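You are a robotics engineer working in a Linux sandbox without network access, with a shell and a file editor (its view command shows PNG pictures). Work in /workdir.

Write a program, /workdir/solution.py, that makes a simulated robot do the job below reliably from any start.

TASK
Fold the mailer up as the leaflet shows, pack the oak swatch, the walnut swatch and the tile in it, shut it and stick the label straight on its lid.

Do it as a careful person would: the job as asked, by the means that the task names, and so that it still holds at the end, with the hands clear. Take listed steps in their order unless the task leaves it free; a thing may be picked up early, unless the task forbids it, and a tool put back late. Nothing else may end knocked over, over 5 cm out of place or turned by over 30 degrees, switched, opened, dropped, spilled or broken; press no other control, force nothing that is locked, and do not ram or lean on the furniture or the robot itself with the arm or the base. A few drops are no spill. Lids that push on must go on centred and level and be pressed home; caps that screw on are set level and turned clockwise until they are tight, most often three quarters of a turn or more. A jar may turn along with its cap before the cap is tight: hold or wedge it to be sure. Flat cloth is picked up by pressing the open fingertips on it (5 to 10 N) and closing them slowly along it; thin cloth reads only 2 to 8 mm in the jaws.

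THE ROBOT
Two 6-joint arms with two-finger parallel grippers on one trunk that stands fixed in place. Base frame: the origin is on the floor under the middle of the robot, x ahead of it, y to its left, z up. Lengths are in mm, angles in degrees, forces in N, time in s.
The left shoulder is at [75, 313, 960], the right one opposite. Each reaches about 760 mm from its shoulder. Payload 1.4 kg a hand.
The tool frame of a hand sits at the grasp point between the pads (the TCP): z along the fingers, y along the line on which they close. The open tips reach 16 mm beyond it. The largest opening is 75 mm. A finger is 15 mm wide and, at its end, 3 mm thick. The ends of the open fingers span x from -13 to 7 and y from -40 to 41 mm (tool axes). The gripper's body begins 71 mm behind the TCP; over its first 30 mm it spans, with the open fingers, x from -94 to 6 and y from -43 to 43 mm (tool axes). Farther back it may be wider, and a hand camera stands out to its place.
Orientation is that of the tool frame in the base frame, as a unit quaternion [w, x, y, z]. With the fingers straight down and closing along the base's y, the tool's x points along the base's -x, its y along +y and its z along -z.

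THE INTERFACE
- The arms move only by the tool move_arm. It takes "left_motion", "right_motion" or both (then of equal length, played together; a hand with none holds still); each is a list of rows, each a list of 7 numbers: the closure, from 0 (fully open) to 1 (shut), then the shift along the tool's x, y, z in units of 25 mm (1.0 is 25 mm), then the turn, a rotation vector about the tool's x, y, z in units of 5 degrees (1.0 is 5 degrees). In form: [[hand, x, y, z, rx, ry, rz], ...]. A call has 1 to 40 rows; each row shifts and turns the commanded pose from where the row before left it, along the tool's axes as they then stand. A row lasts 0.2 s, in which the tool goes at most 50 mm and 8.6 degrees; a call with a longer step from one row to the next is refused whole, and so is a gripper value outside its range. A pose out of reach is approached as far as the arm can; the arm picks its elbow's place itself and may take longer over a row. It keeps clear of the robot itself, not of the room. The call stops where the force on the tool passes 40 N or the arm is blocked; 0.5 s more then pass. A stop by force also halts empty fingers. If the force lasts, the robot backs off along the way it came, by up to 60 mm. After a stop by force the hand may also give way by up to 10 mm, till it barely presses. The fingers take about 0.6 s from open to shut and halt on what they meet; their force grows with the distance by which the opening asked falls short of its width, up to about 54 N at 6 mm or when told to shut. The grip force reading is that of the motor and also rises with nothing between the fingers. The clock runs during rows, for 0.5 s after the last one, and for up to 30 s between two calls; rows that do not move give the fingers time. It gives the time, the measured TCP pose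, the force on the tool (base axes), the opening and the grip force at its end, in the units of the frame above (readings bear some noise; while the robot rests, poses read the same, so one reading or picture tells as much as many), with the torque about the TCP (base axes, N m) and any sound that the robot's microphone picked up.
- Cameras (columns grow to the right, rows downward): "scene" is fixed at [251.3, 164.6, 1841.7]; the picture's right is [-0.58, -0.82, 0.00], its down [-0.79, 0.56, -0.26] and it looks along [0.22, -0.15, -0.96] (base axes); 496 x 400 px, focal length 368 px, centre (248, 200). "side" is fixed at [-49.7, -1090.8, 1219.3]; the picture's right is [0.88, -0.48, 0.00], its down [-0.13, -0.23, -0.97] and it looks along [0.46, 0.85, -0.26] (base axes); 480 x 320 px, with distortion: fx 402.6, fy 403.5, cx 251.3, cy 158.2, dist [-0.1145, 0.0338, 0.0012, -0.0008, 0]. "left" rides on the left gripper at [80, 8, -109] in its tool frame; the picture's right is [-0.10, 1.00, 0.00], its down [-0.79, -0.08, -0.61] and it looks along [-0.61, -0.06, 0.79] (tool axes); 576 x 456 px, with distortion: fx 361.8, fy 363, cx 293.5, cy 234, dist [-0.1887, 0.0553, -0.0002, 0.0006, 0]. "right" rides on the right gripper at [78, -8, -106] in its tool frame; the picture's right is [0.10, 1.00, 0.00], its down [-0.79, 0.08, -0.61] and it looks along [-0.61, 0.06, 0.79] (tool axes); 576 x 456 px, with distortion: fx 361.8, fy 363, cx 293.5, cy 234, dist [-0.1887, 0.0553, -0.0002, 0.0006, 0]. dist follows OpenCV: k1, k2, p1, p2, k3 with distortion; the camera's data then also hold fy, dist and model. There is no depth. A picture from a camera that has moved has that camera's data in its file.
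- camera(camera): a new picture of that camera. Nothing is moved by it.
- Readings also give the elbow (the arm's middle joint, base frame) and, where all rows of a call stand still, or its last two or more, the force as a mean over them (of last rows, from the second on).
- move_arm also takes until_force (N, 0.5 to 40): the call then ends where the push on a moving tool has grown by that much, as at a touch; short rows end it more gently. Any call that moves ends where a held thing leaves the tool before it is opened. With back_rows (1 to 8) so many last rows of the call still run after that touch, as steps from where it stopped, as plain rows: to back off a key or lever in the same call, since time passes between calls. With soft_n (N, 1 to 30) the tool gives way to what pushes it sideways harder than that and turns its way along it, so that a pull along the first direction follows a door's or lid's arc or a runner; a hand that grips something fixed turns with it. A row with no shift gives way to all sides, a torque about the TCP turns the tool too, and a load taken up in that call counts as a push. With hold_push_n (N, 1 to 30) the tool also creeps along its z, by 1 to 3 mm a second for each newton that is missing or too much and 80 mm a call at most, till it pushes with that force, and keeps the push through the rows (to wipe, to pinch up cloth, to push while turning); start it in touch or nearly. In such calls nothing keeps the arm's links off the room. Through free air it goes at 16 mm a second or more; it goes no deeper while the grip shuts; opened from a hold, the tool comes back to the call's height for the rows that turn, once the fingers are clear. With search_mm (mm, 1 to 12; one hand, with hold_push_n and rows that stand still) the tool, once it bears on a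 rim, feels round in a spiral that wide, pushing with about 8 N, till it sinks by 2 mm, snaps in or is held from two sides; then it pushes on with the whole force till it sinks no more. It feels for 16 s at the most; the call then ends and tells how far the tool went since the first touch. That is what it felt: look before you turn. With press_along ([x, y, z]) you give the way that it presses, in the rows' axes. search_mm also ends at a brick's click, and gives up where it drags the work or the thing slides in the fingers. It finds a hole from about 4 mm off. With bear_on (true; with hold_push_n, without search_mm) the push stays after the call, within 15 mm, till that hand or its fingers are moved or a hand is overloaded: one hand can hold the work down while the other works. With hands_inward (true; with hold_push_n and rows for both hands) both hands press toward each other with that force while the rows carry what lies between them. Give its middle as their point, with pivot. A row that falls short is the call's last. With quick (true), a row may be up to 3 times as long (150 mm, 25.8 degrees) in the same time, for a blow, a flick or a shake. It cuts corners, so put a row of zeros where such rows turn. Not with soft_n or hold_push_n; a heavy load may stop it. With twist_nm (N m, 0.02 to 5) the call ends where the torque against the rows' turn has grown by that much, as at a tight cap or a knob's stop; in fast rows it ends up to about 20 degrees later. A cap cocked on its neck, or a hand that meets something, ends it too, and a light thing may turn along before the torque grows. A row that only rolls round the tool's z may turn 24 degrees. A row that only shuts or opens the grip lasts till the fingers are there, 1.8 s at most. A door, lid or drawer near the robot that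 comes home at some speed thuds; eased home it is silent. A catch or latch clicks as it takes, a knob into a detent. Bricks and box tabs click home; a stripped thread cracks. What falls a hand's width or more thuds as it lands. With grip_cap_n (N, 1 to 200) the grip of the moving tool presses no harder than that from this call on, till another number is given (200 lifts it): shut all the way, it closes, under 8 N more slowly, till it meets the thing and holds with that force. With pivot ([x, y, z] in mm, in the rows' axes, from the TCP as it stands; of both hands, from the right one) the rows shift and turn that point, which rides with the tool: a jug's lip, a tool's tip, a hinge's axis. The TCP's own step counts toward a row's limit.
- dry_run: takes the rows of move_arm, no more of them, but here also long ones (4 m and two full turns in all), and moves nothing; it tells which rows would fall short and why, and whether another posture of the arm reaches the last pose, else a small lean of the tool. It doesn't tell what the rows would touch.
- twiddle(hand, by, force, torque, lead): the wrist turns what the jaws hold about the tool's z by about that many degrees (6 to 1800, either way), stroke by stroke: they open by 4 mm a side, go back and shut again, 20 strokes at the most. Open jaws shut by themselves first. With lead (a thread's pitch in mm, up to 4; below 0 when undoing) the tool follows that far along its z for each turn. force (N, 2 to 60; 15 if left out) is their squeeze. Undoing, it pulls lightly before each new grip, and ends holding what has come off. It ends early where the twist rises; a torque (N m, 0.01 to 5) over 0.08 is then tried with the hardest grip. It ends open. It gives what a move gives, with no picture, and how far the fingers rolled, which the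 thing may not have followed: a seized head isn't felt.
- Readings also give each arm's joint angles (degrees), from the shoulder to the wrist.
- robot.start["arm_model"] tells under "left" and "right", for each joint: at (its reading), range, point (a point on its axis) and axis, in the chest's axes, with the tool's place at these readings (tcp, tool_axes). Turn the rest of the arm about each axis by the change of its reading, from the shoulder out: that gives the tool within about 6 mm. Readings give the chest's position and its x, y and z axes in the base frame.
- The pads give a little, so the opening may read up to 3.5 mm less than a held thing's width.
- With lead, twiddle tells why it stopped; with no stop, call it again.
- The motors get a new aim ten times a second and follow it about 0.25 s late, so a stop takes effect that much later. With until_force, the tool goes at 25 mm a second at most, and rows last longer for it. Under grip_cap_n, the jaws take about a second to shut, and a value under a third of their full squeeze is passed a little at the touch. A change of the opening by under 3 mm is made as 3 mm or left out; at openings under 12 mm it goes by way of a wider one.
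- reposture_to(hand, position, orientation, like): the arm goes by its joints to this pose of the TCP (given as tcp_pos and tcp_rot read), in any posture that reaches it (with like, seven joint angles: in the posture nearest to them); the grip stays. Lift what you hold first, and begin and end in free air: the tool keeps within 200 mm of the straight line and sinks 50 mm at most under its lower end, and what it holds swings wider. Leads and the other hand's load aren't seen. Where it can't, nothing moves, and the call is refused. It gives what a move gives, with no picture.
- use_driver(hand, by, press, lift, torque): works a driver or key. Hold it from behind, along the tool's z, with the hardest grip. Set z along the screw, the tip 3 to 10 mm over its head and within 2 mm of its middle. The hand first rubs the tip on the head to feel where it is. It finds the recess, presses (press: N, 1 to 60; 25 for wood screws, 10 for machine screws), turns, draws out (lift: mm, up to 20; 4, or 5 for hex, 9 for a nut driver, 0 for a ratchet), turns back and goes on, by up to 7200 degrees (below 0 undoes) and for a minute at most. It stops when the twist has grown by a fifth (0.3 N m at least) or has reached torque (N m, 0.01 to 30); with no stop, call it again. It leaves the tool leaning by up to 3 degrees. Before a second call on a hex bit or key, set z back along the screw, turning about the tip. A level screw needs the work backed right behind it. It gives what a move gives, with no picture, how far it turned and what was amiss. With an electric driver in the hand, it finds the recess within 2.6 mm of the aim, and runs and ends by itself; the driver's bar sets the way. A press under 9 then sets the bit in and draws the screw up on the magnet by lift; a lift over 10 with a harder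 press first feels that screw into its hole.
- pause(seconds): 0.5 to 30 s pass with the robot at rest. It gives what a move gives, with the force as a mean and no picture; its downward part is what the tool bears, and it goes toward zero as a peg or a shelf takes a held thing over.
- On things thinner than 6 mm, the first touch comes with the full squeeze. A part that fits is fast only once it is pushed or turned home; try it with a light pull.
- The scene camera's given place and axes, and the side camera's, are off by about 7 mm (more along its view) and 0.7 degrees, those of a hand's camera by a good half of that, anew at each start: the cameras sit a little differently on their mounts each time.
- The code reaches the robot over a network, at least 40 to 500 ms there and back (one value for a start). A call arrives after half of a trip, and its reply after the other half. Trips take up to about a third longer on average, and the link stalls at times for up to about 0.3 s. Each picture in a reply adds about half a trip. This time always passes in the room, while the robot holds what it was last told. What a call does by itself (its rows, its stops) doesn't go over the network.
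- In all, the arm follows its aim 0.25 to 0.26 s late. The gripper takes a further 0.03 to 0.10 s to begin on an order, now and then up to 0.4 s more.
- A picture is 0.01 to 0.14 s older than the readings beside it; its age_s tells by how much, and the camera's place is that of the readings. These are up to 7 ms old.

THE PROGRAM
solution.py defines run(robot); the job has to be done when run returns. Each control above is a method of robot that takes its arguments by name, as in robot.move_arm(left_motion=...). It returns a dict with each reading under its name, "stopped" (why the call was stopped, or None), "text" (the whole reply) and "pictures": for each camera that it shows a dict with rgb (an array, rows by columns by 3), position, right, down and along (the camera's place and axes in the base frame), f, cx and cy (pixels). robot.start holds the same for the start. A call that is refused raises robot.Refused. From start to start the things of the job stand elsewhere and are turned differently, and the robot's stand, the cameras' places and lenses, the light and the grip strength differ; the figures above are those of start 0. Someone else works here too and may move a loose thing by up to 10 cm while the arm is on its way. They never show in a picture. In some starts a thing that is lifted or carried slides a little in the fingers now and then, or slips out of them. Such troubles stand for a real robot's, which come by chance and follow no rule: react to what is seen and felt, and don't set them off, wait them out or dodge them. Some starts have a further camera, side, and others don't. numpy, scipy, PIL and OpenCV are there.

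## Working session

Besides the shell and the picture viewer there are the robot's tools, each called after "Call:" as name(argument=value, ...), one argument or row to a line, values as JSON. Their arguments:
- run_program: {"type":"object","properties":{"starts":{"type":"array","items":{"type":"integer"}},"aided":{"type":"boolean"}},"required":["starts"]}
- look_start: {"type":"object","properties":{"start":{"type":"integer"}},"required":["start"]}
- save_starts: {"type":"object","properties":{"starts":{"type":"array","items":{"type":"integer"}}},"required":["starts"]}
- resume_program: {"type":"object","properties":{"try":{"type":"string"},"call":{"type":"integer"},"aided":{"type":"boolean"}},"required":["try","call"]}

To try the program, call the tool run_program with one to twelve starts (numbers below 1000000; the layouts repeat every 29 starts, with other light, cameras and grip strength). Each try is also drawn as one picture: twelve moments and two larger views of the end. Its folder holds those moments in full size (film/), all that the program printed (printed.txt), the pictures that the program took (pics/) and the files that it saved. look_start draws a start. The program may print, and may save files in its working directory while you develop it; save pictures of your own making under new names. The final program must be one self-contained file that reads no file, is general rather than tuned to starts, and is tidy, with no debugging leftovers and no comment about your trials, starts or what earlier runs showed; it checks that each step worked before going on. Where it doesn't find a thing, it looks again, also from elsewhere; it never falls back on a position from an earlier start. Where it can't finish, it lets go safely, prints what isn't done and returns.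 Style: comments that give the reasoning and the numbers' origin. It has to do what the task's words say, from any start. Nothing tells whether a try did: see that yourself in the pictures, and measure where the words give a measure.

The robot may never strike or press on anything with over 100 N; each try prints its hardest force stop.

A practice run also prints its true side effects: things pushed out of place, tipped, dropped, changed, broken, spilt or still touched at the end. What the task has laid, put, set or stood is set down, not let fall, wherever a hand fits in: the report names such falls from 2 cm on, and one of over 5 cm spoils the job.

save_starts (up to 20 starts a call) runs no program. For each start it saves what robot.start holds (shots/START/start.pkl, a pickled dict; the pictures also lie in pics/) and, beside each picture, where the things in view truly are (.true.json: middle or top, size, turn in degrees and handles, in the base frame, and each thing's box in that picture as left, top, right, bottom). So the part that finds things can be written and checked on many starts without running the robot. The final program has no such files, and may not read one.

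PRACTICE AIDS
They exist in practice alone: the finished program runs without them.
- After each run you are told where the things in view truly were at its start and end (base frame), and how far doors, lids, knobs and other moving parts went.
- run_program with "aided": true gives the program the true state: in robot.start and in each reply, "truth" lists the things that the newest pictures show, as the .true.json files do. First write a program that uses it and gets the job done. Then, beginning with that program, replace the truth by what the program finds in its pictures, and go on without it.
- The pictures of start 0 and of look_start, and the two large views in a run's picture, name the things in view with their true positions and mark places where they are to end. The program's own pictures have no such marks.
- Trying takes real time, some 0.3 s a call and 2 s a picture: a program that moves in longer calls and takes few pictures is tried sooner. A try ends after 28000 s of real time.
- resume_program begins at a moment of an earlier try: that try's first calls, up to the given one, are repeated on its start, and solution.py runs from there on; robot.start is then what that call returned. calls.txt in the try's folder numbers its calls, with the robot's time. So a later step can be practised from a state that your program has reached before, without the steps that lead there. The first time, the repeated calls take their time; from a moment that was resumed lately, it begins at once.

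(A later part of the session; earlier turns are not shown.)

```bash
cd /workdir && ls && cat src/a_geom.py src/b_arm.py
```

```text
avg.py
cache
cal.py
cal2.py
e1.py
e10.py
e11.py
e12.py
e2.py
e3.py
e4.py
e5.py
e6.py
e7.py
e8.py
e9.py
kin.py
last.sh
lg.sh
lib0.py
mk.sh
mont.py
off.py
p1.py
pics
runs
shots
solution.py
src
start0
t.py
v
import numpy as np
import cv2
from scipy.optimize import least_squares

# ---------------------------------------------------------------- geometry
# Lengths in mm, angles in degrees, forces in N.

X, Y, Z = np.eye(3)


class Trouble(Exception):
    """A step that could not be done."""


def vec(*numbers):
    return np.array(numbers, float)


def norm(v):
    return float(np.linalg.norm(v))


def unit(v):
    return np.asarray(v, float) / norm(v)


def sin(angle):
    return np.sin(np.radians(angle))


def cos(angle):
    return np.cos(np.radians(angle))


def bearing(v):
    return float(np.degrees(np.arctan2(v[1], v[0])))


def wrap(angle, period=360):
    return (angle + period / 2) % period - period / 2


def turn(rotvec):
    """Rotation matrix of a rotation vector."""
    return cv2.Rodrigues(np.radians(np.asarray(rotvec, float)))[0]


def rotvec(R):
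    """Rotation vector of a matrix (by way of the quaternion, which stays exact for small turns)."""
    v = vec(R[2, 1] - R[1, 2], R[0, 2] - R[2, 0], R[1, 0] - R[0, 1])
    angle = np.arctan2(norm(v), np.trace(R) - 1)
    if angle > 3:
        return np.degrees(cv2.Rodrigues(R)[0].ravel())
    return np.degrees(angle) * v / max(norm(v), 1e-12)


def from_quaternion(q):
    half = np.degrees(np.arctan2(norm(q[1:]), q[0]))
    return turn(2 * half * np.array(q[1:]) / max(norm(q[1:]), 1e-12))


def tool(heading, tilt=0, lean=0):
    """Tool axes, fingers down, with the camera behind and the jaws closing across the heading.

    tilt swings the tips toward the heading, lean swings them to its left (along the jaws)."""
    return turn(Z * heading) @ turn(X * lean) @ turn(-Y * tilt) @ np.diag([-1.0, 1.0, -1.0])


# ---------------------------------------------------------------- the arms

# Link lengths and joint ranges as robot.start["arm_model"] gives them.
UPPER_ARM, FOREARM, WRIST, HAND, CRANK = 264.0, (245.0, 60.0), 74.0, 166.3, 44.0
JOINT_RANGE = np.array([[-148, 173], [-88, 118], [15, 175], [-88, 88], [2, 178], [-118, 118]], float)
JOINT_STIFFNESS = np.radians([80, 80, 80, 12, 12, 12]) * 1000    # N mm a degree, from push against sag
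TIP = vec(0, 0, 16)             # the middle between the fingertips, from the TCP
FULL_OPENING = 75.0

# What the readings are off by, found anew in every run: joint zeros (6), give of the links under
# their weight (6), turn (3) and shift (3) of the shoulder, turn (3) and shift (3) of the camera.
ERROR_USUAL = np.r_[np.zeros(6), 0, .05, .05, .5, .7, 0, 0, -1, 0, 0, 0, 4, np.zeros(6)]
ERROR_SPREAD = np.r_[1, 1, 1, 3, 3, 3, .01, .1, .1, .4, .5, .01, .7, .7, .7, 12, 8, 8, .4, .4, .4, 5, 5, 7]


class Pose:
    """A place for the fingertips, with the jaws' opening and the push they are to exert there."""

    def __init__(self, p, R, opening=0.0, push=(0, 0, 0)):
        self.p, self.R, self.opening, self.push = np.array(p, float), R, opening, np.array(push, float)

    def but(self, shift=(0, 0, 0), opening=None, push=(0, 0, 0)):
        return Pose(self.p + shift, self.R, self.opening if opening is None else opening, push)

    def back(self, distance, opening=None):
        return self.but(-distance * self.R[:, 2], opening)

    def toward(self, other, t):
        R = self.R @ turn(t * rotvec(self.R.T @ other.R))
        return Pose(self.p + t * (other.p - self.p), R, self.opening + t * (other.opening - self.opening),
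                    self.push + t * (other.push - self.push))


class Arm:
    """One arm's kinematics, as read by its motors and as they truly are."""

    def __init__(self, name):
        self.name = name
        self.side = 1 if name == "left" else -1
        self.shoulder = vec(60, 300 * self.side, 960)
        self.error = ERROR_USUAL.copy()
        self.q = None           # joint readings
        self.aim = None         # TCP pose last commanded
        self.goal = None        # the Pose that this was meant to give
        self.trim = np.zeros(6)  # added to the joints' aim against friction and load
        self.opening = FULL_OPENING

    def chain(self, q):
        """TCP, tool axes and each joint's point and axis."""
        s = -self.side
        R, p = np.eye(3), self.shoulder
        links = (vec(20, 0, 0), Z * UPPER_ARM, vec(FOREARM[0], 0, FOREARM[1]), X * WRIST, X * 0,
                 vec(HAND, 0, -CRANK))
        points, axes = [], []
        for axis, angle, link in zip((s * Z, Y, Y, Y, -s * Z, s * X), q - vec(0, 0, 90, 0, 90, 0), links):
            points.append(p)
            axes.append(R @ axis)
            R = R @ turn(axis * angle)
            p = p + R @ link
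        return p, R @ np.array([-Z, Y, X]).T, np.array(points), np.array(axes)

    def joints(self, p, R):
        """Joint angles that put the TCP there, elbow up; None if it is too far."""
        z = R[:, 2]
        centre = p - HAND * z - CRANK * R[:, 0] - self.shoulder
        swing = bearing(centre)
        out, across = vec(cos(swing), sin(swing), 0), vec(-sin(swing), cos(swing), 0)
        link = z - across * (z @ across)
        if norm(link) < 1e-3:
            return None
        link = unit(link)
        wrist = centre - WRIST * link
        reach, fore = vec(wrist @ out - 20, wrist[2]), norm(FOREARM)
        d = norm(reach)
        if not 60 < d < UPPER_ARM + fore - 0.01:
            return None
        at_shoulder = np.degrees(np.arccos((UPPER_ARM ** 2 + d * d - fore ** 2) / (2 * UPPER_ARM * d)))
        at_elbow = np.degrees(np.arccos((UPPER_ARM ** 2 + fore ** 2 - d * d) / (2 * UPPER_ARM * fore)))
        lift = 90 - bearing(reach) - at_shoulder
        elbow = 180 + bearing(FOREARM) - at_elbow
        pitch = wrap(bearing((link @ out, -link[2])) - lift - elbow + 90)
        yaw = bearing((z @ link, z @ across))
        rest = np.cross(across, link)
        roll = bearing((rest @ R[:, 0], np.cross(rest, R[:, 0]) @ z))
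        s = -self.side
        return vec(s * swing, lift, elbow, pitch, 90 - s * yaw, s * roll)

    def weight_torques(self, q):
        """N m on each joint from about a kilogram each at the elbow, the wrist and the hand."""
        p, R, points, axes = self.chain(q)
        masses = ((points[2], 12, 2), (points[3], 10, 3), (p - R @ vec(CRANK, 0, 90), 9, 6))
        torques = np.zeros(6)
        for place, weight, count in masses:
            torques[:count] += (np.cross(place - points, -Z * weight) * axes).sum(1)[:count] / 1000
        return torques

    def truly(self, q, error=None, torques=None):
        """Where the TCP and the tool axes truly are at these readings."""
        e = self.error if error is None else error
        torques = self.weight_torques(q) if torques is None else torques
        p, R = self.chain(q + e[:6] + e[6:12] * torques)[:2]
        tilt, middle = turn(e[12:15]), vec(400, 0, 800)
        return middle + tilt @ (p - middle) + e[15:18], tilt @ R

    def solve(self, pose, spare=1.0):
        """The readings at which the fingertips truly are at the pose; None if out of reach."""
        e = self.error
        tilt, middle = turn(e[12:15]), vec(400, 0, 800)
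        q = self.joints(middle + tilt.T @ (pose.p - pose.R @ TIP - e[15:18] - middle), tilt.T @ pose.R)
        if q is None:
            return None
        q = q - e[:6] - e[6:12] * self.weight_torques(q)
        return q if self.leeway(q) >= spare else None

    @staticmethod
    def leeway(q):
        return float(min((q - JOINT_RANGE[:, 0]).min(), (JOINT_RANGE[:, 1] - q).min()))

    def yielding(self, q, push):
        """How far the soft joints must be aimed beyond q for the tips to exert that push."""
        p, R, points, axes = self.chain(q)
        return np.cross(axes, p + R @ TIP - points) @ push / JOINT_STIFFNESS

    def at(self, q=None):
        """The fingertips' true pose now, or at other readings."""
        p, R = self.truly(self.q if q is None else q)
        return Pose(p + R @ TIP, R, self.opening)


class Body:
    """Both arms: turns poses of the fingertips into rows and keeps track of the readings."""

    def __init__(self, robot):
        self.robot = robot
        self.left, self.right = self.arms = Arm("left"), Arm("right")
        self.read(robot.start)
        for arm in self.arms:
            self.anchor(arm)

    def read(self, reply):
        self.reply = reply
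        for arm in self.arms:
            arm.read_pose = np.array(reply[arm.name + "_tcp_pos"]), from_quaternion(reply[arm.name + "_tcp_rot"])
            arm.q = np.delete(reply[arm.name + "_joint angles"], 2)
            arm.opening = reply[arm.name + "_opening"]

    @staticmethod
    def anchor(arm):
        """Rows count from the last commanded pose; after a stop that is where the hand stands."""
        opening = arm.goal.opening if arm.goal else arm.opening
        arm.aim, arm.goal, arm.trim = arm.read_pose, arm.at().but(opening=opening), np.zeros(6)

    def play(self, tracks, rest=0, **options):
        """Send each arm through its list of (joint aims, opening). True if nothing stopped it."""
        count = max(len(track) for track in tracks.values()) + rest
        for first in range(0, count, 40):
            motions = {}
            for arm, track in tracks.items():
                rows = motions[arm.name + "_motion"] = []
                for i in range(first, min(first + 40, count)):
                    q, opening = track[min(i, len(track) - 1)]
                    (p0, R0), (p1, R1) = arm.aim, arm.chain(q)[:2]
                    closure = float(np.clip(1 - opening / FULL_OPENING, 0, 1))
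                    rows.append([closure, *(R0.T @ (p1 - p0) / 25).tolist(), *(rotvec(R0.T @ R1) / 5).tolist()])
                    arm.aim = p1, R1
            self.read(self.robot.move_arm(**motions, **options))
            short = [arm for arm in tracks
                     if any(arm.name in key and "out of reach" in key for key in self.reply)]
            if self.reply["stopped"] or short:
                for arm in short or tracks:
                    self.anchor(arm)
                return False
        return True

    def track(self, arm, poses, step):
        """Joint aims along straight lines through the poses, at most step mm a row."""
        track, here = [], arm.goal
        q = arm.joints(*arm.aim)
        for goal in poses:
            count = int(np.ceil(max(1, norm(goal.p - here.p) / step, norm(rotvec(here.R.T @ goal.R)) / 7,
                                    norm(goal.push - here.push) / 5)))
            for i in range(1, count + 1):
                pose = here.toward(goal, i / count)
                aim = arm.solve(pose, spare=0)
                if aim is None:
                    raise Trouble("the %s hand can't reach %s" % (arm.name, np.round(pose.p)))
                aim = aim + arm.yielding(aim, pose.push) + arm.trim
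                track += [(a, pose.opening) for a in self.between(arm, q, aim)]
                q = aim
            here = goal
        arm.goal = here
        return track

    @staticmethod
    def between(arm, q0, q1, step=45, angle=8):
        """Joint aims from q0 to q1, close enough for the limits of a row (50 mm, 8.6 degrees)."""
        count = 1
        while True:
            aims = [q0 + (q1 - q0) * i / count for i in range(count + 1)]
            poses = [arm.chain(q)[:2] for q in aims]
            worst = max(max(norm(b[0] - a[0]) / step, norm(rotvec(a[1].T @ b[1])) / angle)
                        for a, b in zip(poses, poses[1:]))
            if worst <= 1:
                return aims[1:]
            count = max(count + 1, int(np.ceil(count * worst)))

    def move(self, arm, *poses, step=25, rest=0, **options):
        """Straight lines through the poses."""
        return self.play({arm: self.track(arm, poses, step)}, rest, **options)

    def swing(self, goals, rest=0):
        """Through free air by the joints, which can't run into a joint's limit on the way."""
        tracks = {}
        for arm, poses in goals.items():
            q, tracks[arm] = arm.joints(*arm.aim), []
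            for pose in poses:
                aim = arm.solve(pose, spare=0)
                if aim is None:
                    raise Trouble("the %s hand can't reach %s" % (arm.name, np.round(pose.p)))
                tracks[arm] += [(a, pose.opening) for a in self.between(arm, q, aim)]
                q = aim
            arm.goal, arm.trim = poses[-1], np.zeros(6)
        return self.play(tracks, rest)

    def settle(self, arm, within=1.2, rounds=4, axes=(1, 1, 1), most=25):
        """Aim beyond the goal by what friction and load keep the tips short of it; returns what is left."""
        for _ in range(rounds):
            miss = (arm.goal.p - arm.at().p) * axes
            if norm(miss) <= within:
                break
            wanted = Pose(arm.at().p + miss * min(1, most / norm(miss)), arm.goal.R)
            q = arm.solve(wanted, spare=-3)
            if q is None:
                break
            arm.trim = arm.trim + q - arm.q
            self.move(arm, arm.goal, rest=1)
        return norm((arm.goal.p - arm.at().p) * axes)
```

```bash
cd /workdir && cat src/c_model.py src/e_shape.py src/x_dev.py p1.py
```

```text
# ---------------------------------------------------------------- the mailer
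# Its own axes, from the middle of its floor: u to the right as seen from the front wall, v toward
# the lid, w up. The die-cut outline was traced from close pictures of the flat blank.

CARD = 2.6                      # thickness
HALF_LENGTH, HALF_WIDTH, WALL = 93.3, 56.5, 63.2       # between the creases
EAR_HINGE, WING_HINGE, LID_HINGE, TUCK_HINGE = 90.0, 82.0, 119.7, 229.3
SIDE_EDGE, FRONT_EDGE, TUCK_EDGE = 225.0, -119.0, 286.0


def both_halves(right_half):
    return right_half + [(-u, v) for u, v in reversed(right_half)]


def panels():
    """name: (parent, a point of its crease, the flat direction away from that crease, outline)"""
    found = {
        "floor": (None, (0, 0), (0, 1), both_halves([(93.3, -56.5), (93.3, 56.5)])),
        "front": ("floor", (0, -56.5), (0, -1),
                  both_halves([(0.1, -109), (5, -110.3), (8.7, -114), (10, -119), (90, -119), (90, -56.5)])),
        "back": ("floor", (0, 56.5), (0, 1), both_halves([(90, 56.5), (90, 119.7)])),
        "lid": ("back", (0, LID_HINGE), (0, 1), both_halves([(82, LID_HINGE), (82, TUCK_HINGE)])),
        "tuck": ("lid", (0, TUCK_HINGE), (0, 1),
                 both_halves([(77, TUCK_HINGE), (77, 265), (74, 275), (66, 283), (55, 286)])),
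    }
    ear = [(90, 59.5), (142, 59.5), (142, 102), (118, 116), (90, 117.5)]
    for side, s in (("right", 1), ("left", -1)):
        for name, parent, crease, outline in (
                ("front ear", "front", 90, [(u, -v) for u, v in ear]),
                ("back ear", "back", 90, ear),
                ("outer", "floor", 93.3, [(93.3, -57), (156.4, -57), (156.4, 57), (93.3, 57)]),
                ("top", side + " outer", 156.4, [(156.4, -55), (163.1, -55), (163.1, 55), (156.4, 55)]),
                ("inner", side + " top", 163.1,
                 [(163.1, -53.5), (225, -50.5), (225, -39), (227, -39), (227, -19), (225, -19), (225, 19),
                  (227, 19), (227, 39), (225, 39), (225, 50.5), (163.1, 53.5)]),
                ("wing", "lid", 82, [(82, 122), (98, 128), (112, 138), (124, 152), (136, 170), (137, 204),
                                     (82, 223)])):
            found[side + " " + name] = (parent, (s * crease, 0), (s, 0), [(s * u, v) for u, v in outline])
    return found


PANELS = panels()
NAMES = list(PANELS)
CREASES = NAMES[1:]


def panel_map():
    """Which panel each square millimetre of the flat blank belongs to (-1: none)."""
    grid = np.full((440, 480), -1, np.int16)
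    for i, name in enumerate(NAMES):
        corners = np.round((np.array(PANELS[name][3]) + (240, 130)) * 16).astype(np.int32)
        cv2.fillPoly(grid, [corners], i, shift=4)
    return grid


def outline_points(spacing=5):
    """Points along each panel's rim: their panel, flat place and outward direction."""
    owner, places, normals = [], [], []
    for i, name in enumerate(NAMES):
        corners = np.array(PANELS[name][3], float)
        sense = np.sign(cv2.contourArea(corners.astype(np.float32), oriented=True))
        for a, b in zip(corners, np.roll(corners, -1, 0)):
            count = int(round(norm(b - a) / spacing))
            for k in range(count):
                along = unit(b - a)
                owner.append(i)
                places.append([*(a + (b - a) * (k + .5) / count), 0])
                normals.append([sense * along[1], -sense * along[0], 0])
    return np.array(owner), np.array(places), np.array(normals)


PANEL_MAP = panel_map()
RIM_OWNER, RIM_PLACE, RIM_NORMAL = outline_points()


class Mailer:
    """Where the mailer lies and how far each crease is folded (0 flat, 90 as in the finished box)."""

    def __init__(self, origin, yaw, angles=None):
        self.origin, self.yaw = np.array(origin, float), float(yaw)     # origin lies on the table top
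        self.angles = dict.fromkeys(CREASES, 0.0) | dict(angles or {})
        self.axes = turn(Z * yaw)

    def folded(self, angles):
        return Mailer(self.origin, self.yaw, self.angles | angles)

    def shifted(self, dx, dy, dyaw):
        return Mailer(self.origin + (dx, dy, 0), self.yaw + dyaw, self.angles)

    def point(self, u, v, w=0.0):
        return self.origin + self.axes @ (u, v, w)

    def own(self, p):
        return (p - self.origin) @ self.axes

    def pose(self, place, heading, tilt=0, lean=0, opening=0.0, push=(0, 0, 0)):
        """A pose in the mailer's axes; heading 0 points from the front wall to the lid, 90 to the left."""
        return Pose(self.point(*place), tool(self.yaw + 90 + heading, tilt, lean), opening, self.axes @ push)

    def frames(self):
        """For each panel, the turn and shift that take its flat middle plane to the room."""
        frames = {"floor": (self.axes, self.origin + Z * CARD / 2)}
        for name in CREASES:
            parent, crease, away, _ = PANELS[name]
            fold, crease = turn(vec(away[1], -away[0], 0) * self.angles[name]), vec(*crease, 0)
            R, t = frames[parent]
            frames[name] = R @ fold, t + R @ (crease - fold @ crease)
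        return np.array([frames[n][0] for n in NAMES]), np.array([frames[n][1] for n in NAMES])

    def on(self, name, u, v, w=0.0):
        """Where a point of the flat blank has got to with its panel; w is toward the inside face."""
        R, t = self.frames()
        i = NAMES.index(name)
        return R[i] @ (u, v, w) + t[i]

    def hit(self, eye, rays):
        """The first panel that each ray meets (-1: none) and how far along the ray."""
        first, nearest = np.full(len(rays), -1), np.full(len(rays), np.inf)
        for i, (R, t) in enumerate(zip(*self.frames())):
            start, way = (eye - t) @ R, rays @ R
            far = -start[2] / np.where(np.abs(way[:, 2]) < 1e-9, 1e-9, way[:, 2])
            cell = np.clip(start[:2] + far[:, None] * way[:, :2] + (240.5, 130.5), 0, (479, 439)).astype(int)
            met = (PANEL_MAP[cell[:, 1], cell[:, 0]] == i) & (far > 0) & (far < nearest)
            first[met], nearest[met] = i, far[met]
        return first, nearest


# ---------------------------------------------------------------- room for the hands

# A finger's sections from its tip up, measured in side views: tool z, its back in x, its thickness.
FINGER = ((16, -8, 3), (3, -18, 6), (-10, -28, 9), (-19, -37, 13), (-28, -47, 19), (-37, -66, 26),
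          (-45, -94, 33), (-58, -94, 33))


def hand_balls(opening):
    """The hand as balls (x, y, z, radius) in tool axes."""
    balls = [(x, side * (opening / 2 + y), z, 0) for z, back, thick in FINGER for side in (-1, 1)
             for x in np.linspace(back, 7, 2 + int((7 - back) / 12))
             for y in np.linspace(0, thick, 2 + int(thick / 12))]
    balls += [(x, y, -72, 12) for x in np.linspace(-84, -4, 6) for y in np.linspace(-42, 42, 6)]
    balls += [(-CRANK, 0, z, 31) for z in range(-95, -200, -20)] + [(-80, y, -92, 14) for y in (-16, 16)]
    balls += [(x, 0, -120, 5) for x in range(-10, 80, 10)] + [(90, y, -117, 19) for y in (-8, 8)]
    return np.array(balls, float)


def arm_balls(arm, pose):
    """Hand, wrist and forearm as balls in the room; None if the pose is out of reach."""
    q = arm.solve(pose)
    if q is None:
        return None
    p, R, points, axes = arm.chain(q)
    hand = hand_balls(pose.opening)
    hand[:, :3] = pose.p + (hand[:, :3] - TIP) @ pose.R.T
    shift = pose.p - p - R @ TIP
    motor = [[*(points[4] + shift + arm.side * axes[4] * d), 38] for d in (0, 20, 40, 58)]
    links = [[*(points[3] + shift + (other - points[3]) * t), 40]
             for other, steps in ((points[4], (.5,)), (points[2], (0, .15, .3, .45, .6))) for t in steps]
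    return np.vstack([hand, motor, links])


def gap(a, b):
    """The least distance between two sets of balls."""
    square = (a[:, :3] ** 2).sum(1)[:, None] + (b[:, :3] ** 2).sum(1) - 2 * a[:, :3] @ b[:, :3].T
    return float((np.sqrt(np.maximum(square, 0)) - a[:, 3:] - b[:, 3]).min())


def card_balls(mailer, names):
    """The named panels as points 6 mm apart."""
    v, u = np.mgrid[2:440:6, 0:480:6]
    R, t = mailer.frames()
    balls = []
    for i in map(NAMES.index, names):
        inside = PANEL_MAP[v, u] == i
        flat = np.vstack([np.c_[u[inside] - 240, v[inside] - 130, 0 * u[inside]], RIM_PLACE[RIM_OWNER == i]])
        balls.append(flat @ R[i].T + t[i])
    balls = np.vstack(balls)
    return np.c_[balls, np.full(len(balls), CARD / 2)]


# ---------------------------------------------------------------- dev only
import os, pickle, re, time, sys
np.set_printoptions(precision=1, suppress=True, linewidth=200)
START = int((re.findall(r'start(\d+)', os.getcwd()) or [0])[0])
SHORT={'front':'F','back':'B','right front ear':'RFe','left front ear':'LFe','right back ear':'RBe','left back ear':'LBe','right outer':'Ro','left outer':'Lo','right top':'Rt','left top':'Lt','right inner':'Ri','left inner':'Li','lid':'lid','tuck':'tuck','right wing':'Rw','left wing':'Lw'}
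def mine(n):
    n=n[7:].replace('wall top','top').replace(' wall','').replace(' flap','').replace('lid wing','wing'); return n
def log(*a):
    with open('log.txt','a') as f: f.write(' '.join(str(x) for x in a)+'\n')
class Dev:
    """wraps the robot: counts calls, keeps the newest truth"""
    def __init__(s,robot):
        s.r=robot; s.start=robot.start; s.Refused=robot.Refused; s.n=0; s.things={}; s.ang={}; s.fresh=set(); s.take(robot.start); s.shots=[]; s.t=0
    def take(s,r):
        t=r.get('truth',[]); s.fresh=set()
        for x in (t.get('things',[]) if isinstance(t,dict) else t):
            s.things[x['name']]=x
            if x['name'].startswith('mailer ') and 'now' in x: s.ang[mine(x['name'])]=x['now']; s.fresh.add(mine(x['name']))
        s.t=r.get('t',getattr(s,'t',0))
    def __getattr__(s,name):
        def call(**k):
            r=getattr(s.r,name)(**k); s.n+=1; s.take(r)
            for key,v in r.items():
                if 'reach' in key or 'sound' in key or 'heard' in key: log('!! #%d'%s.n,key,str(v)[:160])
            if r.get('stopped'): log('!! #%d stopped'%s.n,r['stopped'])
            return r
        return call
    def load(s,body):
        c=pickle.load(open('/workdir/cache/cal_%d.pkl'%START,'rb')); s.c=c
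        for a in body.arms: a.error=c['err'][a.name].copy(); body.anchor(a)
    def tomine(s,p):
        (o,y),(o2,y2)=s.c['true'],s.c['mine']; return o2+turn(Z*(y2-y))@(np.array(p,float)-o)
    def mailer(s):
        m=s.things['mailer']; return Mailer(s.tomine([*m['centre'][:2],740]),m['yaw']+s.c['mine'][1]-s.c['true'][1],s.ang)
    def state(s):
        m=s.things.get('mailer')
        return ' '.join('%s%s%g'%(SHORT[n],'=' if n in s.fresh else '~',round(s.ang[n])) for n in SHORT if abs(s.ang.get(n,0))>=1)+(' | %g %g %g y%g t%g'%(*m['centre'],m['yaw'],m['tilt']) if m else '')
    def show(s,body,arm,M,tag=''):
        P=arm.at(); log('#%d'%s.n,tag,arm.name[0],M.own(P.p),'e',(P.p-arm.goal.p)@M.axes,'F',np.round(np.array(body.reply[arm.name+'_ft_force'])@M.axes),s.state())
    def snap(s,body,cam,tag=''):
        r=s.camera(camera=cam); s.shots.append(dict(cam=cam,pic=r['pictures'][cam],reply={k:v for k,v in body.reply.items() if k not in('pictures','text','truth')},ang=dict(s.ang),fresh=set(s.fresh),things=dict(s.things),tag=tag))
        pickle.dump(s.shots,open('shots.pkl','wb'))
    def save(s,body,name,extra=None):
        pickle.dump(dict(arms=[a.__dict__|dict(goal=a.goal.__dict__) for a in body.arms],ang=s.ang,things=s.things,n=s.n,extra=extra,c=getattr(s,'c',None)),open('state_%s.pkl'%name,'wb')); log('== saved',name,'at call',s.n,'t',s.t)
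    def restore(s,body,path):
        d=pickle.load(open(path,'rb')); s.ang=d['ang']|s.ang; s.things=d['things']|s.things; s.n=d['n']; s.c=d['c']
        for a,x in zip(body.arms,d['arms']): a.__dict__.update(x); a.goal=Pose(**x['goal'])
        return d['extra']
def corner(pose, x, y):
    """the pose that puts that point of the tips' plane where pose.p is"""
    return pose.but(-pose.R @ vec(x, y, 0), push=pose.push)
def low_finger(M,place,heading,tilt,lean,opening,push=(0,0,0)):
    P=M.pose(place,heading,tilt,lean,opening,push)
    return corner(P,7*np.sign(tilt),-np.sign(P.R[2,1])*opening/2)
def home(arm): return Pose((290,arm.side*360,930),tool(-arm.side*20,10),0)
def above(P,z=880): return P.but(Z*max(0,z-P.p[2]))
def goto(b,arm,P,z=860):
    b.swing({arm:[above(arm.goal,z),above(P,z)]}); b.move(arm,P,step=35,rest=1)
def hold(b,arm,M,u,v,heading,tilt,opening,force=20):
    P=M.pose((u,v,CARD+7*sin(tilt)),heading,tilt,0,opening)
    goto(b,arm,P.but(Z*6)); b.settle(arm)
    b.move(arm,P.but(push=-Z*3),P.but(push=-Z*force),step=4,rest=1)
def unhold(b,arm):
    P=arm.goal.but(); b.move(arm,P,P.but(Z*10),step=5); b.move(arm,P.but(Z*110),step=35)
def front(robot,b,M):
    L,R=b.arms
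    hold(b,L,M,-55,15,0,10,60); robot.show(b,L,M,'hold')
    f=lambda v,z,pv=0,pz=0:low_finger(M,(60,v,z),90,30,-12,45,(0,pv,pz))
    goto(b,R,f(-127,8)); b.settle(R); robot.show(b,R,M,'pre')
    b.move(R,f(-126,0),f(-126,0,0,-1.5),step=3); robot.show(b,R,M,'down')
    b.move(R,f(-110,0,0,-1.5),step=3); robot.show(b,R,M,'touch')
    b.move(R,f(-119,0,10,-1),step=3); robot.show(b,R,M,'push')
    for a in (10,20,30,42):
        b.move(R,f(-56.5-62.5*cos(a),62.5*sin(a),10-a/10,1),step=4); robot.show(b,R,M,'a%d'%a)
    for v,pv,pz in((-85,3,2),(-60,4.5,0),(-40,4,-1.5)):
        b.move(R,f(v,38,pv,pz),step=6); robot.show(b,R,M,'v%d'%v)
    b.move(R,f(-28,38,3,-2.5),step=6);b.settle(R); robot.show(b,R,M,'over')
    robot.snap(b,'scene')
    b.move(R,f(-66,40),f(-70,80),step=10); robot.show(b,R,M,'off')
    b.swing({R:[above(R.goal),home(R)]})
    robot.snap(b,'scene'); robot.show(b,R,M,'end')

def wing(robot,b,M,s=1):
    L,R=b.arms; W,H=(R,L) if s>0 else (L,R)
    hold(b,H,M,-s*30,150,-s*20,35,60); robot.show(b,H,M,'hold')
    f=lambda u,z,pu=0,pz=0:low_finger(M,(s*u,187,z),0,30,s*10,45,(-s*pu,0,pz))
    goto(b,W,f(145,8)); b.settle(W); robot.show(b,W,M,'pre')
    b.move(W,f(144,0),f(144,0,0,-2),step=3); robot.show(b,W,M,'down')
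    b.move(W,f(128,0,0,-2),step=3); robot.show(b,W,M,'touch')
    b.move(W,f(136.5,0,9,-1),step=3); robot.show(b,W,M,'push')
    for a in (10,20,30,45,60):
        b.move(W,f(82+54.5*cos(a),54.5*sin(a),9-a/10,1),step=4); robot.show(b,W,M,'a%d'%a)
    b.move(W,f(150,45),f(160,80),step=8); robot.show(b,W,M,'off')
    b.swing({W:[above(W.goal),home(W)]})
    robot.snap(b,'scene'); robot.show(b,W,M,'end')
```

```bash
cd /workdir && cat src/d_vision.py; cat e12.py; cat mk.sh lg.sh off.py mont.py
```

```text
# ---------------------------------------------------------------- pictures


class View:
    """A picture with its camera's lens and place."""

    def __init__(self, data):
        self.rgb = np.asarray(data["rgb"])
        self.focal = vec(data["f"], data.get("fy", data["f"]))
        self.centre = vec(data["cx"], data["cy"])
        self.dist = np.array(data.get("dist", np.zeros(5)), float)
        u, _, vt = np.linalg.svd(np.array([data["right"], data["down"], data["along"]], float).T)
        self.eye, self.axes = np.array(data["position"], float), u @ vt
        self.doubt = vec(8, 8, 12, .8, .8, .8)      # of the place and turn of the camera
        soft = cv2.GaussianBlur(self.rgb.astype(np.float32), (0, 0), .7) + 2
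        self.light = soft.max(2)
        # Card is brown and the table blue-grey; this ratio tells them apart in sun and shade alike.
        self.warmth = (soft[..., 0] - soft[..., 2]) / (soft[..., 0] + soft[..., 2])
        self.hidden = np.zeros(self.light.shape, bool)

    def nudged(self, change):
        other = object.__new__(View)
        other.__dict__.update(self.__dict__, eye=self.eye + change[:3], axes=turn(change[3:6]) @ self.axes)
        return other

    def pixels(self, points):
        """Where points show; NaN behind the camera or far to its side, where the lens model fails."""
        local = (np.asarray(points, float) - self.eye) @ self.axes
        flat = local[..., :2] / np.maximum(local[..., 2:], 1e-6)
        flat[(np.abs(flat) > 1.5).any(-1)] = np.nan
        x, y = flat[..., 0], flat[..., 1]
        k1, k2, p1, p2, k3 = self.dist
        r = x * x + y * y
        bend = 1 + r * (k1 + r * (k2 + r * k3))
        return self.centre + self.focal * np.stack([x * bend + 2 * p1 * x * y + p2 * (r + 2 * x * x),
                                                    y * bend + p1 * (r + 2 * y * y) + 2 * p2 * x * y], -1)

    def rays(self, pixels):
        seen = ((np.asarray(pixels, float) - self.centre) / self.focal).reshape(-1, 1, 2)
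        flat = cv2.undistortPointsIter(seen, np.eye(3), self.dist, None, None, (3, 20, 1e-8))[:, 0]
        return np.c_[flat, np.ones(len(flat))] @ self.axes.T

    def on_level(self, pixels, z):
        rays = self.rays(pixels)
        return self.eye + rays * (z - self.eye[2]) / rays[:, 2:]

    def masked(self, image):
        return np.where(self.hidden, np.nan, image).astype(np.float32)

    def hide_black(self):
        """Mark the black hands: broad, dark and without colour."""
        dark = (self.light < .45 * np.percentile(self.light, 75)) & (self.warmth < .14)
        dark = cv2.morphologyEx(dark.astype(np.uint8), cv2.MORPH_OPEN, np.ones((5, 5)))
        self.hidden |= cv2.dilate(dark, np.ones((7, 7))) > 0


def sample(image, pixels):
    """The image between its pixels; NaN outside of it."""
    where = np.nan_to_num(pixels, nan=-9).astype(np.float32)
    shape = where.shape[:-1]
    where = where.reshape(-1, shape[-1], 2)
    if not where.size:
        return np.zeros(shape + image.shape[2:], np.float32)
    values = cv2.remap(image, where[..., 0], where[..., 1], cv2.INTER_LINEAR,
                       borderMode=cv2.BORDER_CONSTANT, borderValue=(np.nan,) * 3)
    return values.reshape(shape + image.shape[2:])


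def rim_points(mailer, chosen, sink):
    """Room places and outward directions of rim points, sink mm off the card's middle plane."""
    R, t = mailer.frames()
    owner = RIM_OWNER[chosen]
    places = RIM_PLACE[chosen] + np.outer(sink, Z)
    return np.einsum("nij,nj->ni", R[owner], places) + t[owner], np.einsum("nij,nj->ni", R[owner], RIM_NORMAL[chosen])


def visible_rim(view, mailer):
    """The rim points that stand out against what is not card: index, sink, pixel and outward direction there."""
    chosen = np.arange(len(RIM_OWNER))
    places, outward = rim_points(mailer, chosen, np.zeros(len(chosen)))
    faces = mailer.frames()[0][RIM_OWNER][:, :, 2]
    to_eye = view.eye - places
    # A cut edge turned toward the camera is dark, and reads as half card; else the near face bounds it.
    sink = np.where((to_eye * outward).sum(1) > 0, 0, np.sign((to_eye * faces).sum(1)) * CARD / 2)
    places = places + faces * sink[:, None]
    pixels = view.pixels(places)
    along = view.pixels(places + np.cross(faces, outward)) - pixels
    normals = along[:, ::-1] * (1, -1) / np.maximum(np.linalg.norm(along, axis=1, keepdims=True), 1e-9)
    normals *= np.sign(((view.pixels(places + outward) - pixels) * normals).sum(1, keepdims=True))
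    size = vec(*view.light.shape[::-1])
    chosen = np.flatnonzero((np.abs(pixels - size / 2) < size / 2 + 40).all(1) & np.isfinite(normals).all(1))
    if not len(chosen):
        return chosen, sink[chosen], pixels[chosen], normals[chosen]
    gap = np.maximum(2.0, 3.0 * view.focal[0] / np.linalg.norm(to_eye[chosen], axis=1))[:, None]
    probes = [pixels[chosen] + k * gap * normals[chosen] for k in (-1, 1, 2)]
    met = mailer.hit(view.eye, view.rays(np.concatenate(probes)))[0].reshape(3, -1)
    chosen = chosen[(met[0] >= 0) & (met[1] < 0) & (met[2] < 0)]
    return chosen, sink[chosen], pixels[chosen], normals[chosen]


def find_steps(image, pixels, normals, reach):
    """How far along each normal the image falls most steeply, and by how much."""
    offsets = np.arange(-reach - 2, reach + 2.01, .5)
    profile = sample(image, pixels[:, None] + normals[:, None] * offsets[:, None])
    fall = (profile[:, :-8] + profile[:, 2:-6] - profile[:, 6:-2] - profile[:, 8:]) / 2
    whole = np.isfinite(fall).all(1)
    fall = np.nan_to_num(fall)
    near = np.abs(np.arange(fall.shape[1]) - fall.argmax(1)[:, None]) < 6
    weights = np.clip(fall - .7 * fall.max(1, keepdims=True), 0, None) * near
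    return (weights * offsets[4:-4]).sum(1) / (weights.sum(1) + 1e-9), np.where(whole, fall.max(1), np.nan)


CARD_WARMTH = 0.3       # above the table's


def card_edges(view, mailer, reach):
    """Rim points matched to the picture, and the share of those in sight that found an edge."""
    chosen, sink, pixels, normals = visible_rim(view, mailer)
    offsets, falls = find_steps(view.masked(view.warmth / CARD_WARMTH), pixels, normals, reach)
    good = np.nan_to_num(falls) > .35
    found = (pixels + offsets[:, None] * normals)[good]
    return (chosen[good], sink[good], found, normals[good]), good.sum() / max(np.isfinite(falls).sum(), 1)


def edge_errors(view, mailer, edges):
    chosen, sink, found, normals = edges
    return np.nan_to_num(((view.pixels(rim_points(mailer, chosen, sink)[0]) - found) * normals).sum(1), nan=30)


def sight_blank(view, mailer):
    """Fit a hand camera's place to the flat blank: the view put right, and how well that is known."""
    _, _, pixels, normals = visible_rim(view, mailer)
    if len(pixels) < 40:
        return None
    # Up to 6 degrees and 20 mm of error shift the picture by some 60 pixels: find that shift first.
    image = view.masked(np.clip(view.warmth / CARD_WARMTH, -.2, 1))
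    shifts = np.stack(np.meshgrid(*[np.arange(-66, 67, 3)] * 2), -1).reshape(-1, 1, 2)
    contrast = sample(image, pixels - 5 * normals + shifts) - sample(image, pixels + 5 * normals + shifts)
    dx, dy = shifts[np.nansum(contrast, 1).argmax(), 0]
    change = np.r_[0, 0, 0, np.degrees(view.axes @ (dy, -dx, 0) / view.focal[0])]
    for reach in (14, 10, 7, 5, 3, 3):
        edges, share = card_edges(view.nudged(change), mailer, reach)
        if len(edges[0]) < 40:
            return None
        fit = least_squares(lambda x: np.r_[edge_errors(view.nudged(x), mailer, edges), x[:3] / 30, x[3:] / 10],
                            change, loss="cauchy", f_scale=reach / 5, max_nfev=12)
        change = fit.x
    if share < .6 or np.median(np.abs(fit.fun)) > .7:
        return None
    return view.nudged(change), np.linalg.inv(fit.jac.T @ fit.jac)


FINGER_CORNERS = np.array([[6.5, -39, 15.5], [6.5, 39, 15.5]])      # topmost in a hand camera's picture


def finger_pixels(light, guesses):
    """The tops of the two open black fingers in a picture that is light around them, or None."""
    found = []
    for guess in guesses:
        left, top = np.round(guess).astype(int) - 32
        patch = cv2.resize(light[top:top + 72, left:left + 64], None, fx=4, fy=4, interpolation=cv2.INTER_CUBIC)
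        black, behind = np.percentile(patch, 3), np.median(patch[:32])
        labels = cv2.connectedComponents((patch < (black + behind) / 2).astype(np.uint8))[1]
        if behind < 1.6 * black or not labels[-1].any():
            return None
        rows, columns = np.nonzero(labels == np.bincount(labels[-1][labels[-1] > 0]).argmax())
        if rows.min() < 8:
            return None
        crown = (rows >= rows.min() + 6) & (rows < rows.min() + 12)
        found.append((left, top) + (vec(columns[crown].mean(), rows.min()) + .5) / 4 - .5)
    return np.array(found)


class HandView(View):
    """A picture from a hand, placed by what is known of that arm's errors."""

    def __init__(self, data, arm):
        super().__init__(data)
        p, R = arm.read_pose
        self.arm, self.q, self.torques = arm, arm.q.copy(), arm.weight_torques(arm.q)
        self.mount = R.T @ (self.eye - p), R.T @ self.axes
        self.eye, self.axes = self.placed(arm.error)
        self.doubt = vec(1.2, 1.2, 1.2, .2, .2, .2)
        self.hide_black()

    def mounted(self, error):
        return self.mount[0] + error[21:24], turn(error[18:21]) @ self.mount[1]

    def placed(self, error):
        p, R = self.arm.truly(self.q, error, self.torques)
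        eye, axes = self.mounted(error)
        return p + R @ eye, R @ axes

    def own_fingers(self, error):
        """The pixels at which the open fingers' corners should show."""
        view = self.nudged(np.zeros(6))
        view.eye, view.axes = self.mounted(error)
        return view.pixels(FINGER_CORNERS)


def calibrate(sightings, fingers, mailer):
    """Fit both arms' errors and the blank's place to the sightings; returns the blank and the worst miss."""
    arms = list(fingers)
    weights = []
    for view, seen, spread in sightings:
        # The joints' play isn't modelled: it leaves about a millimetre and 0.2 degrees in each sighting.
        weights.append(np.linalg.cholesky(np.linalg.inv(spread + np.diag(view.doubt ** 2))).T)

    def misses(x):
        errors = {arm: x[4 + 24 * i:28 + 24 * i] for i, arm in enumerate(arms)}
        swivel, out = turn(Z * x[3]), []
        for (view, seen, _), weight in zip(sightings, weights):
            eye, axes = view.placed(errors[view.arm])
            eye = mailer.origin + swivel.T @ (eye - mailer.origin - x[:3])
            out.append(weight @ np.r_[eye - seen.eye, rotvec(swivel.T @ axes @ seen.axes.T)])
        for arm, (view, pixels) in fingers.items():
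            out += [(errors[arm] - ERROR_USUAL) / ERROR_SPREAD, (view.own_fingers(errors[arm]) - pixels).ravel() / .7]
        return np.concatenate(out + [x[:4] / 100])

    start = np.concatenate([np.zeros(4)] + [arm.error for arm in arms])
    fit = least_squares(misses, start, loss="soft_l1", f_scale=2, x_scale="jac", max_nfev=25)
    for i, arm in enumerate(arms):
        arm.error = fit.x[4 + 24 * i:28 + 24 * i]
    each = np.linalg.norm(fit.fun[:6 * len(sightings)].reshape(-1, 6), axis=1)
    return Mailer(mailer.origin + fit.x[:3], mailer.yaw + fit.x[3], mailer.angles), each

def run(robot):
    robot=Dev(robot); b=Body(robot); robot.restore(b,'/workdir/runs/018_start0/state_on.pkl'); M=robot.mailer(); L,R=b.arms
    unhold(b,L); hold(b,L,M,-55,20,-90,33,40); robot.snap(b,'scene'); M=robot.mailer(); robot.show(b,L,M,'hold')
    for op,lean,tilt in ((0,0,0),(0,8,0),(0,14,0),(75,5,0),(45,12,0),(45,12,15)):
      for push,step in ((3,20),(6,20),(6,3)):
        def f(v,z,pv=0,pz=0):
            P=M.pose((75,v,z),90,tilt,-lean,op,(0,pv,pz)); sg=np.sign(P.R[:,1]@M.axes[:,1])
            return corner(P,7*np.sign(tilt),-op/2*sg if op else 3*sg).but(Z*(3 if op else 6)*sin(lean),push=P.push)
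        if R.goal.p[2]>850: goto(b,R,f(-127,8))
        else: b.move(R,f(-135,25),f(-127,8))
        b.settle(R)
        b.move(R,f(-126,0),f(-126,0,0,-3),f(-110,0,0,-3),f(-119,0,push,-3),step=4)
        def z(): 
            d=M.own(R.at().p)-M.own(f(0,0).p); return 'F%.1f v%.1f z%.1f'%(robot.ang['front'],d[1],d[2])
        out=[z()]
        b.move(R,f(-118,11,push,1),step=step); out.append(z())
        b.move(R,R.goal,rest=4); out.append(z())
        log(op,lean,tilt,push,step,' | '.join(out),robot.state())
        b.move(R,f(-118,3,push,0),f(-130,3),step=8)
#!/bin/bash
cd /workdir; cat src/[a-e]_*.py src/x_dev.py "$@" > solution.py; python3 -c "import ast;ast.parse(open('solution.py').read())"
#!/bin/bash
d=$(/workdir/last.sh); echo $d; cut -c1-${1:-220} $d/log.txt | sed -E 's/\[ +/[/g; s/ +/ /g; s/\.( |\])/\1/g'; grep -A12 Traceback $d/printed.txt | tail -5; date +%H:%M
import glob,pickle,json,time
exec(''.join(open(f).read() for f in sorted(glob.glob('/workdir/src/[a-e]_*.py'))))
np.set_printoptions(precision=1,suppress=True,linewidth=200)
import sys,glob,os
from PIL import Image, ImageDraw
# usage: mont.py out cols scale files...
out,cols,sc=sys.argv[1],int(sys.argv[2]),float(sys.argv[3]); fs=sys.argv[4:]
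ims=[Image.open(f).convert('RGB') for f in fs]
w=int(max(i.width for i in ims)*sc); h=int(max(i.height for i in ims)*sc)
M=Image.new('RGB',(w*cols,h*((len(ims)+cols-1)//cols)))
for k,(f,i) in enumerate(zip(fs,ims)):
    i=i.resize((int(i.width*sc),int(i.height*sc)),Image.LANCZOS); ImageDraw.Draw(i).text((3,3),os.path.basename(f),fill=(255,255,0))
    M.paste(i,(k%cols*w,k//cols*h))
M.save(out)
```

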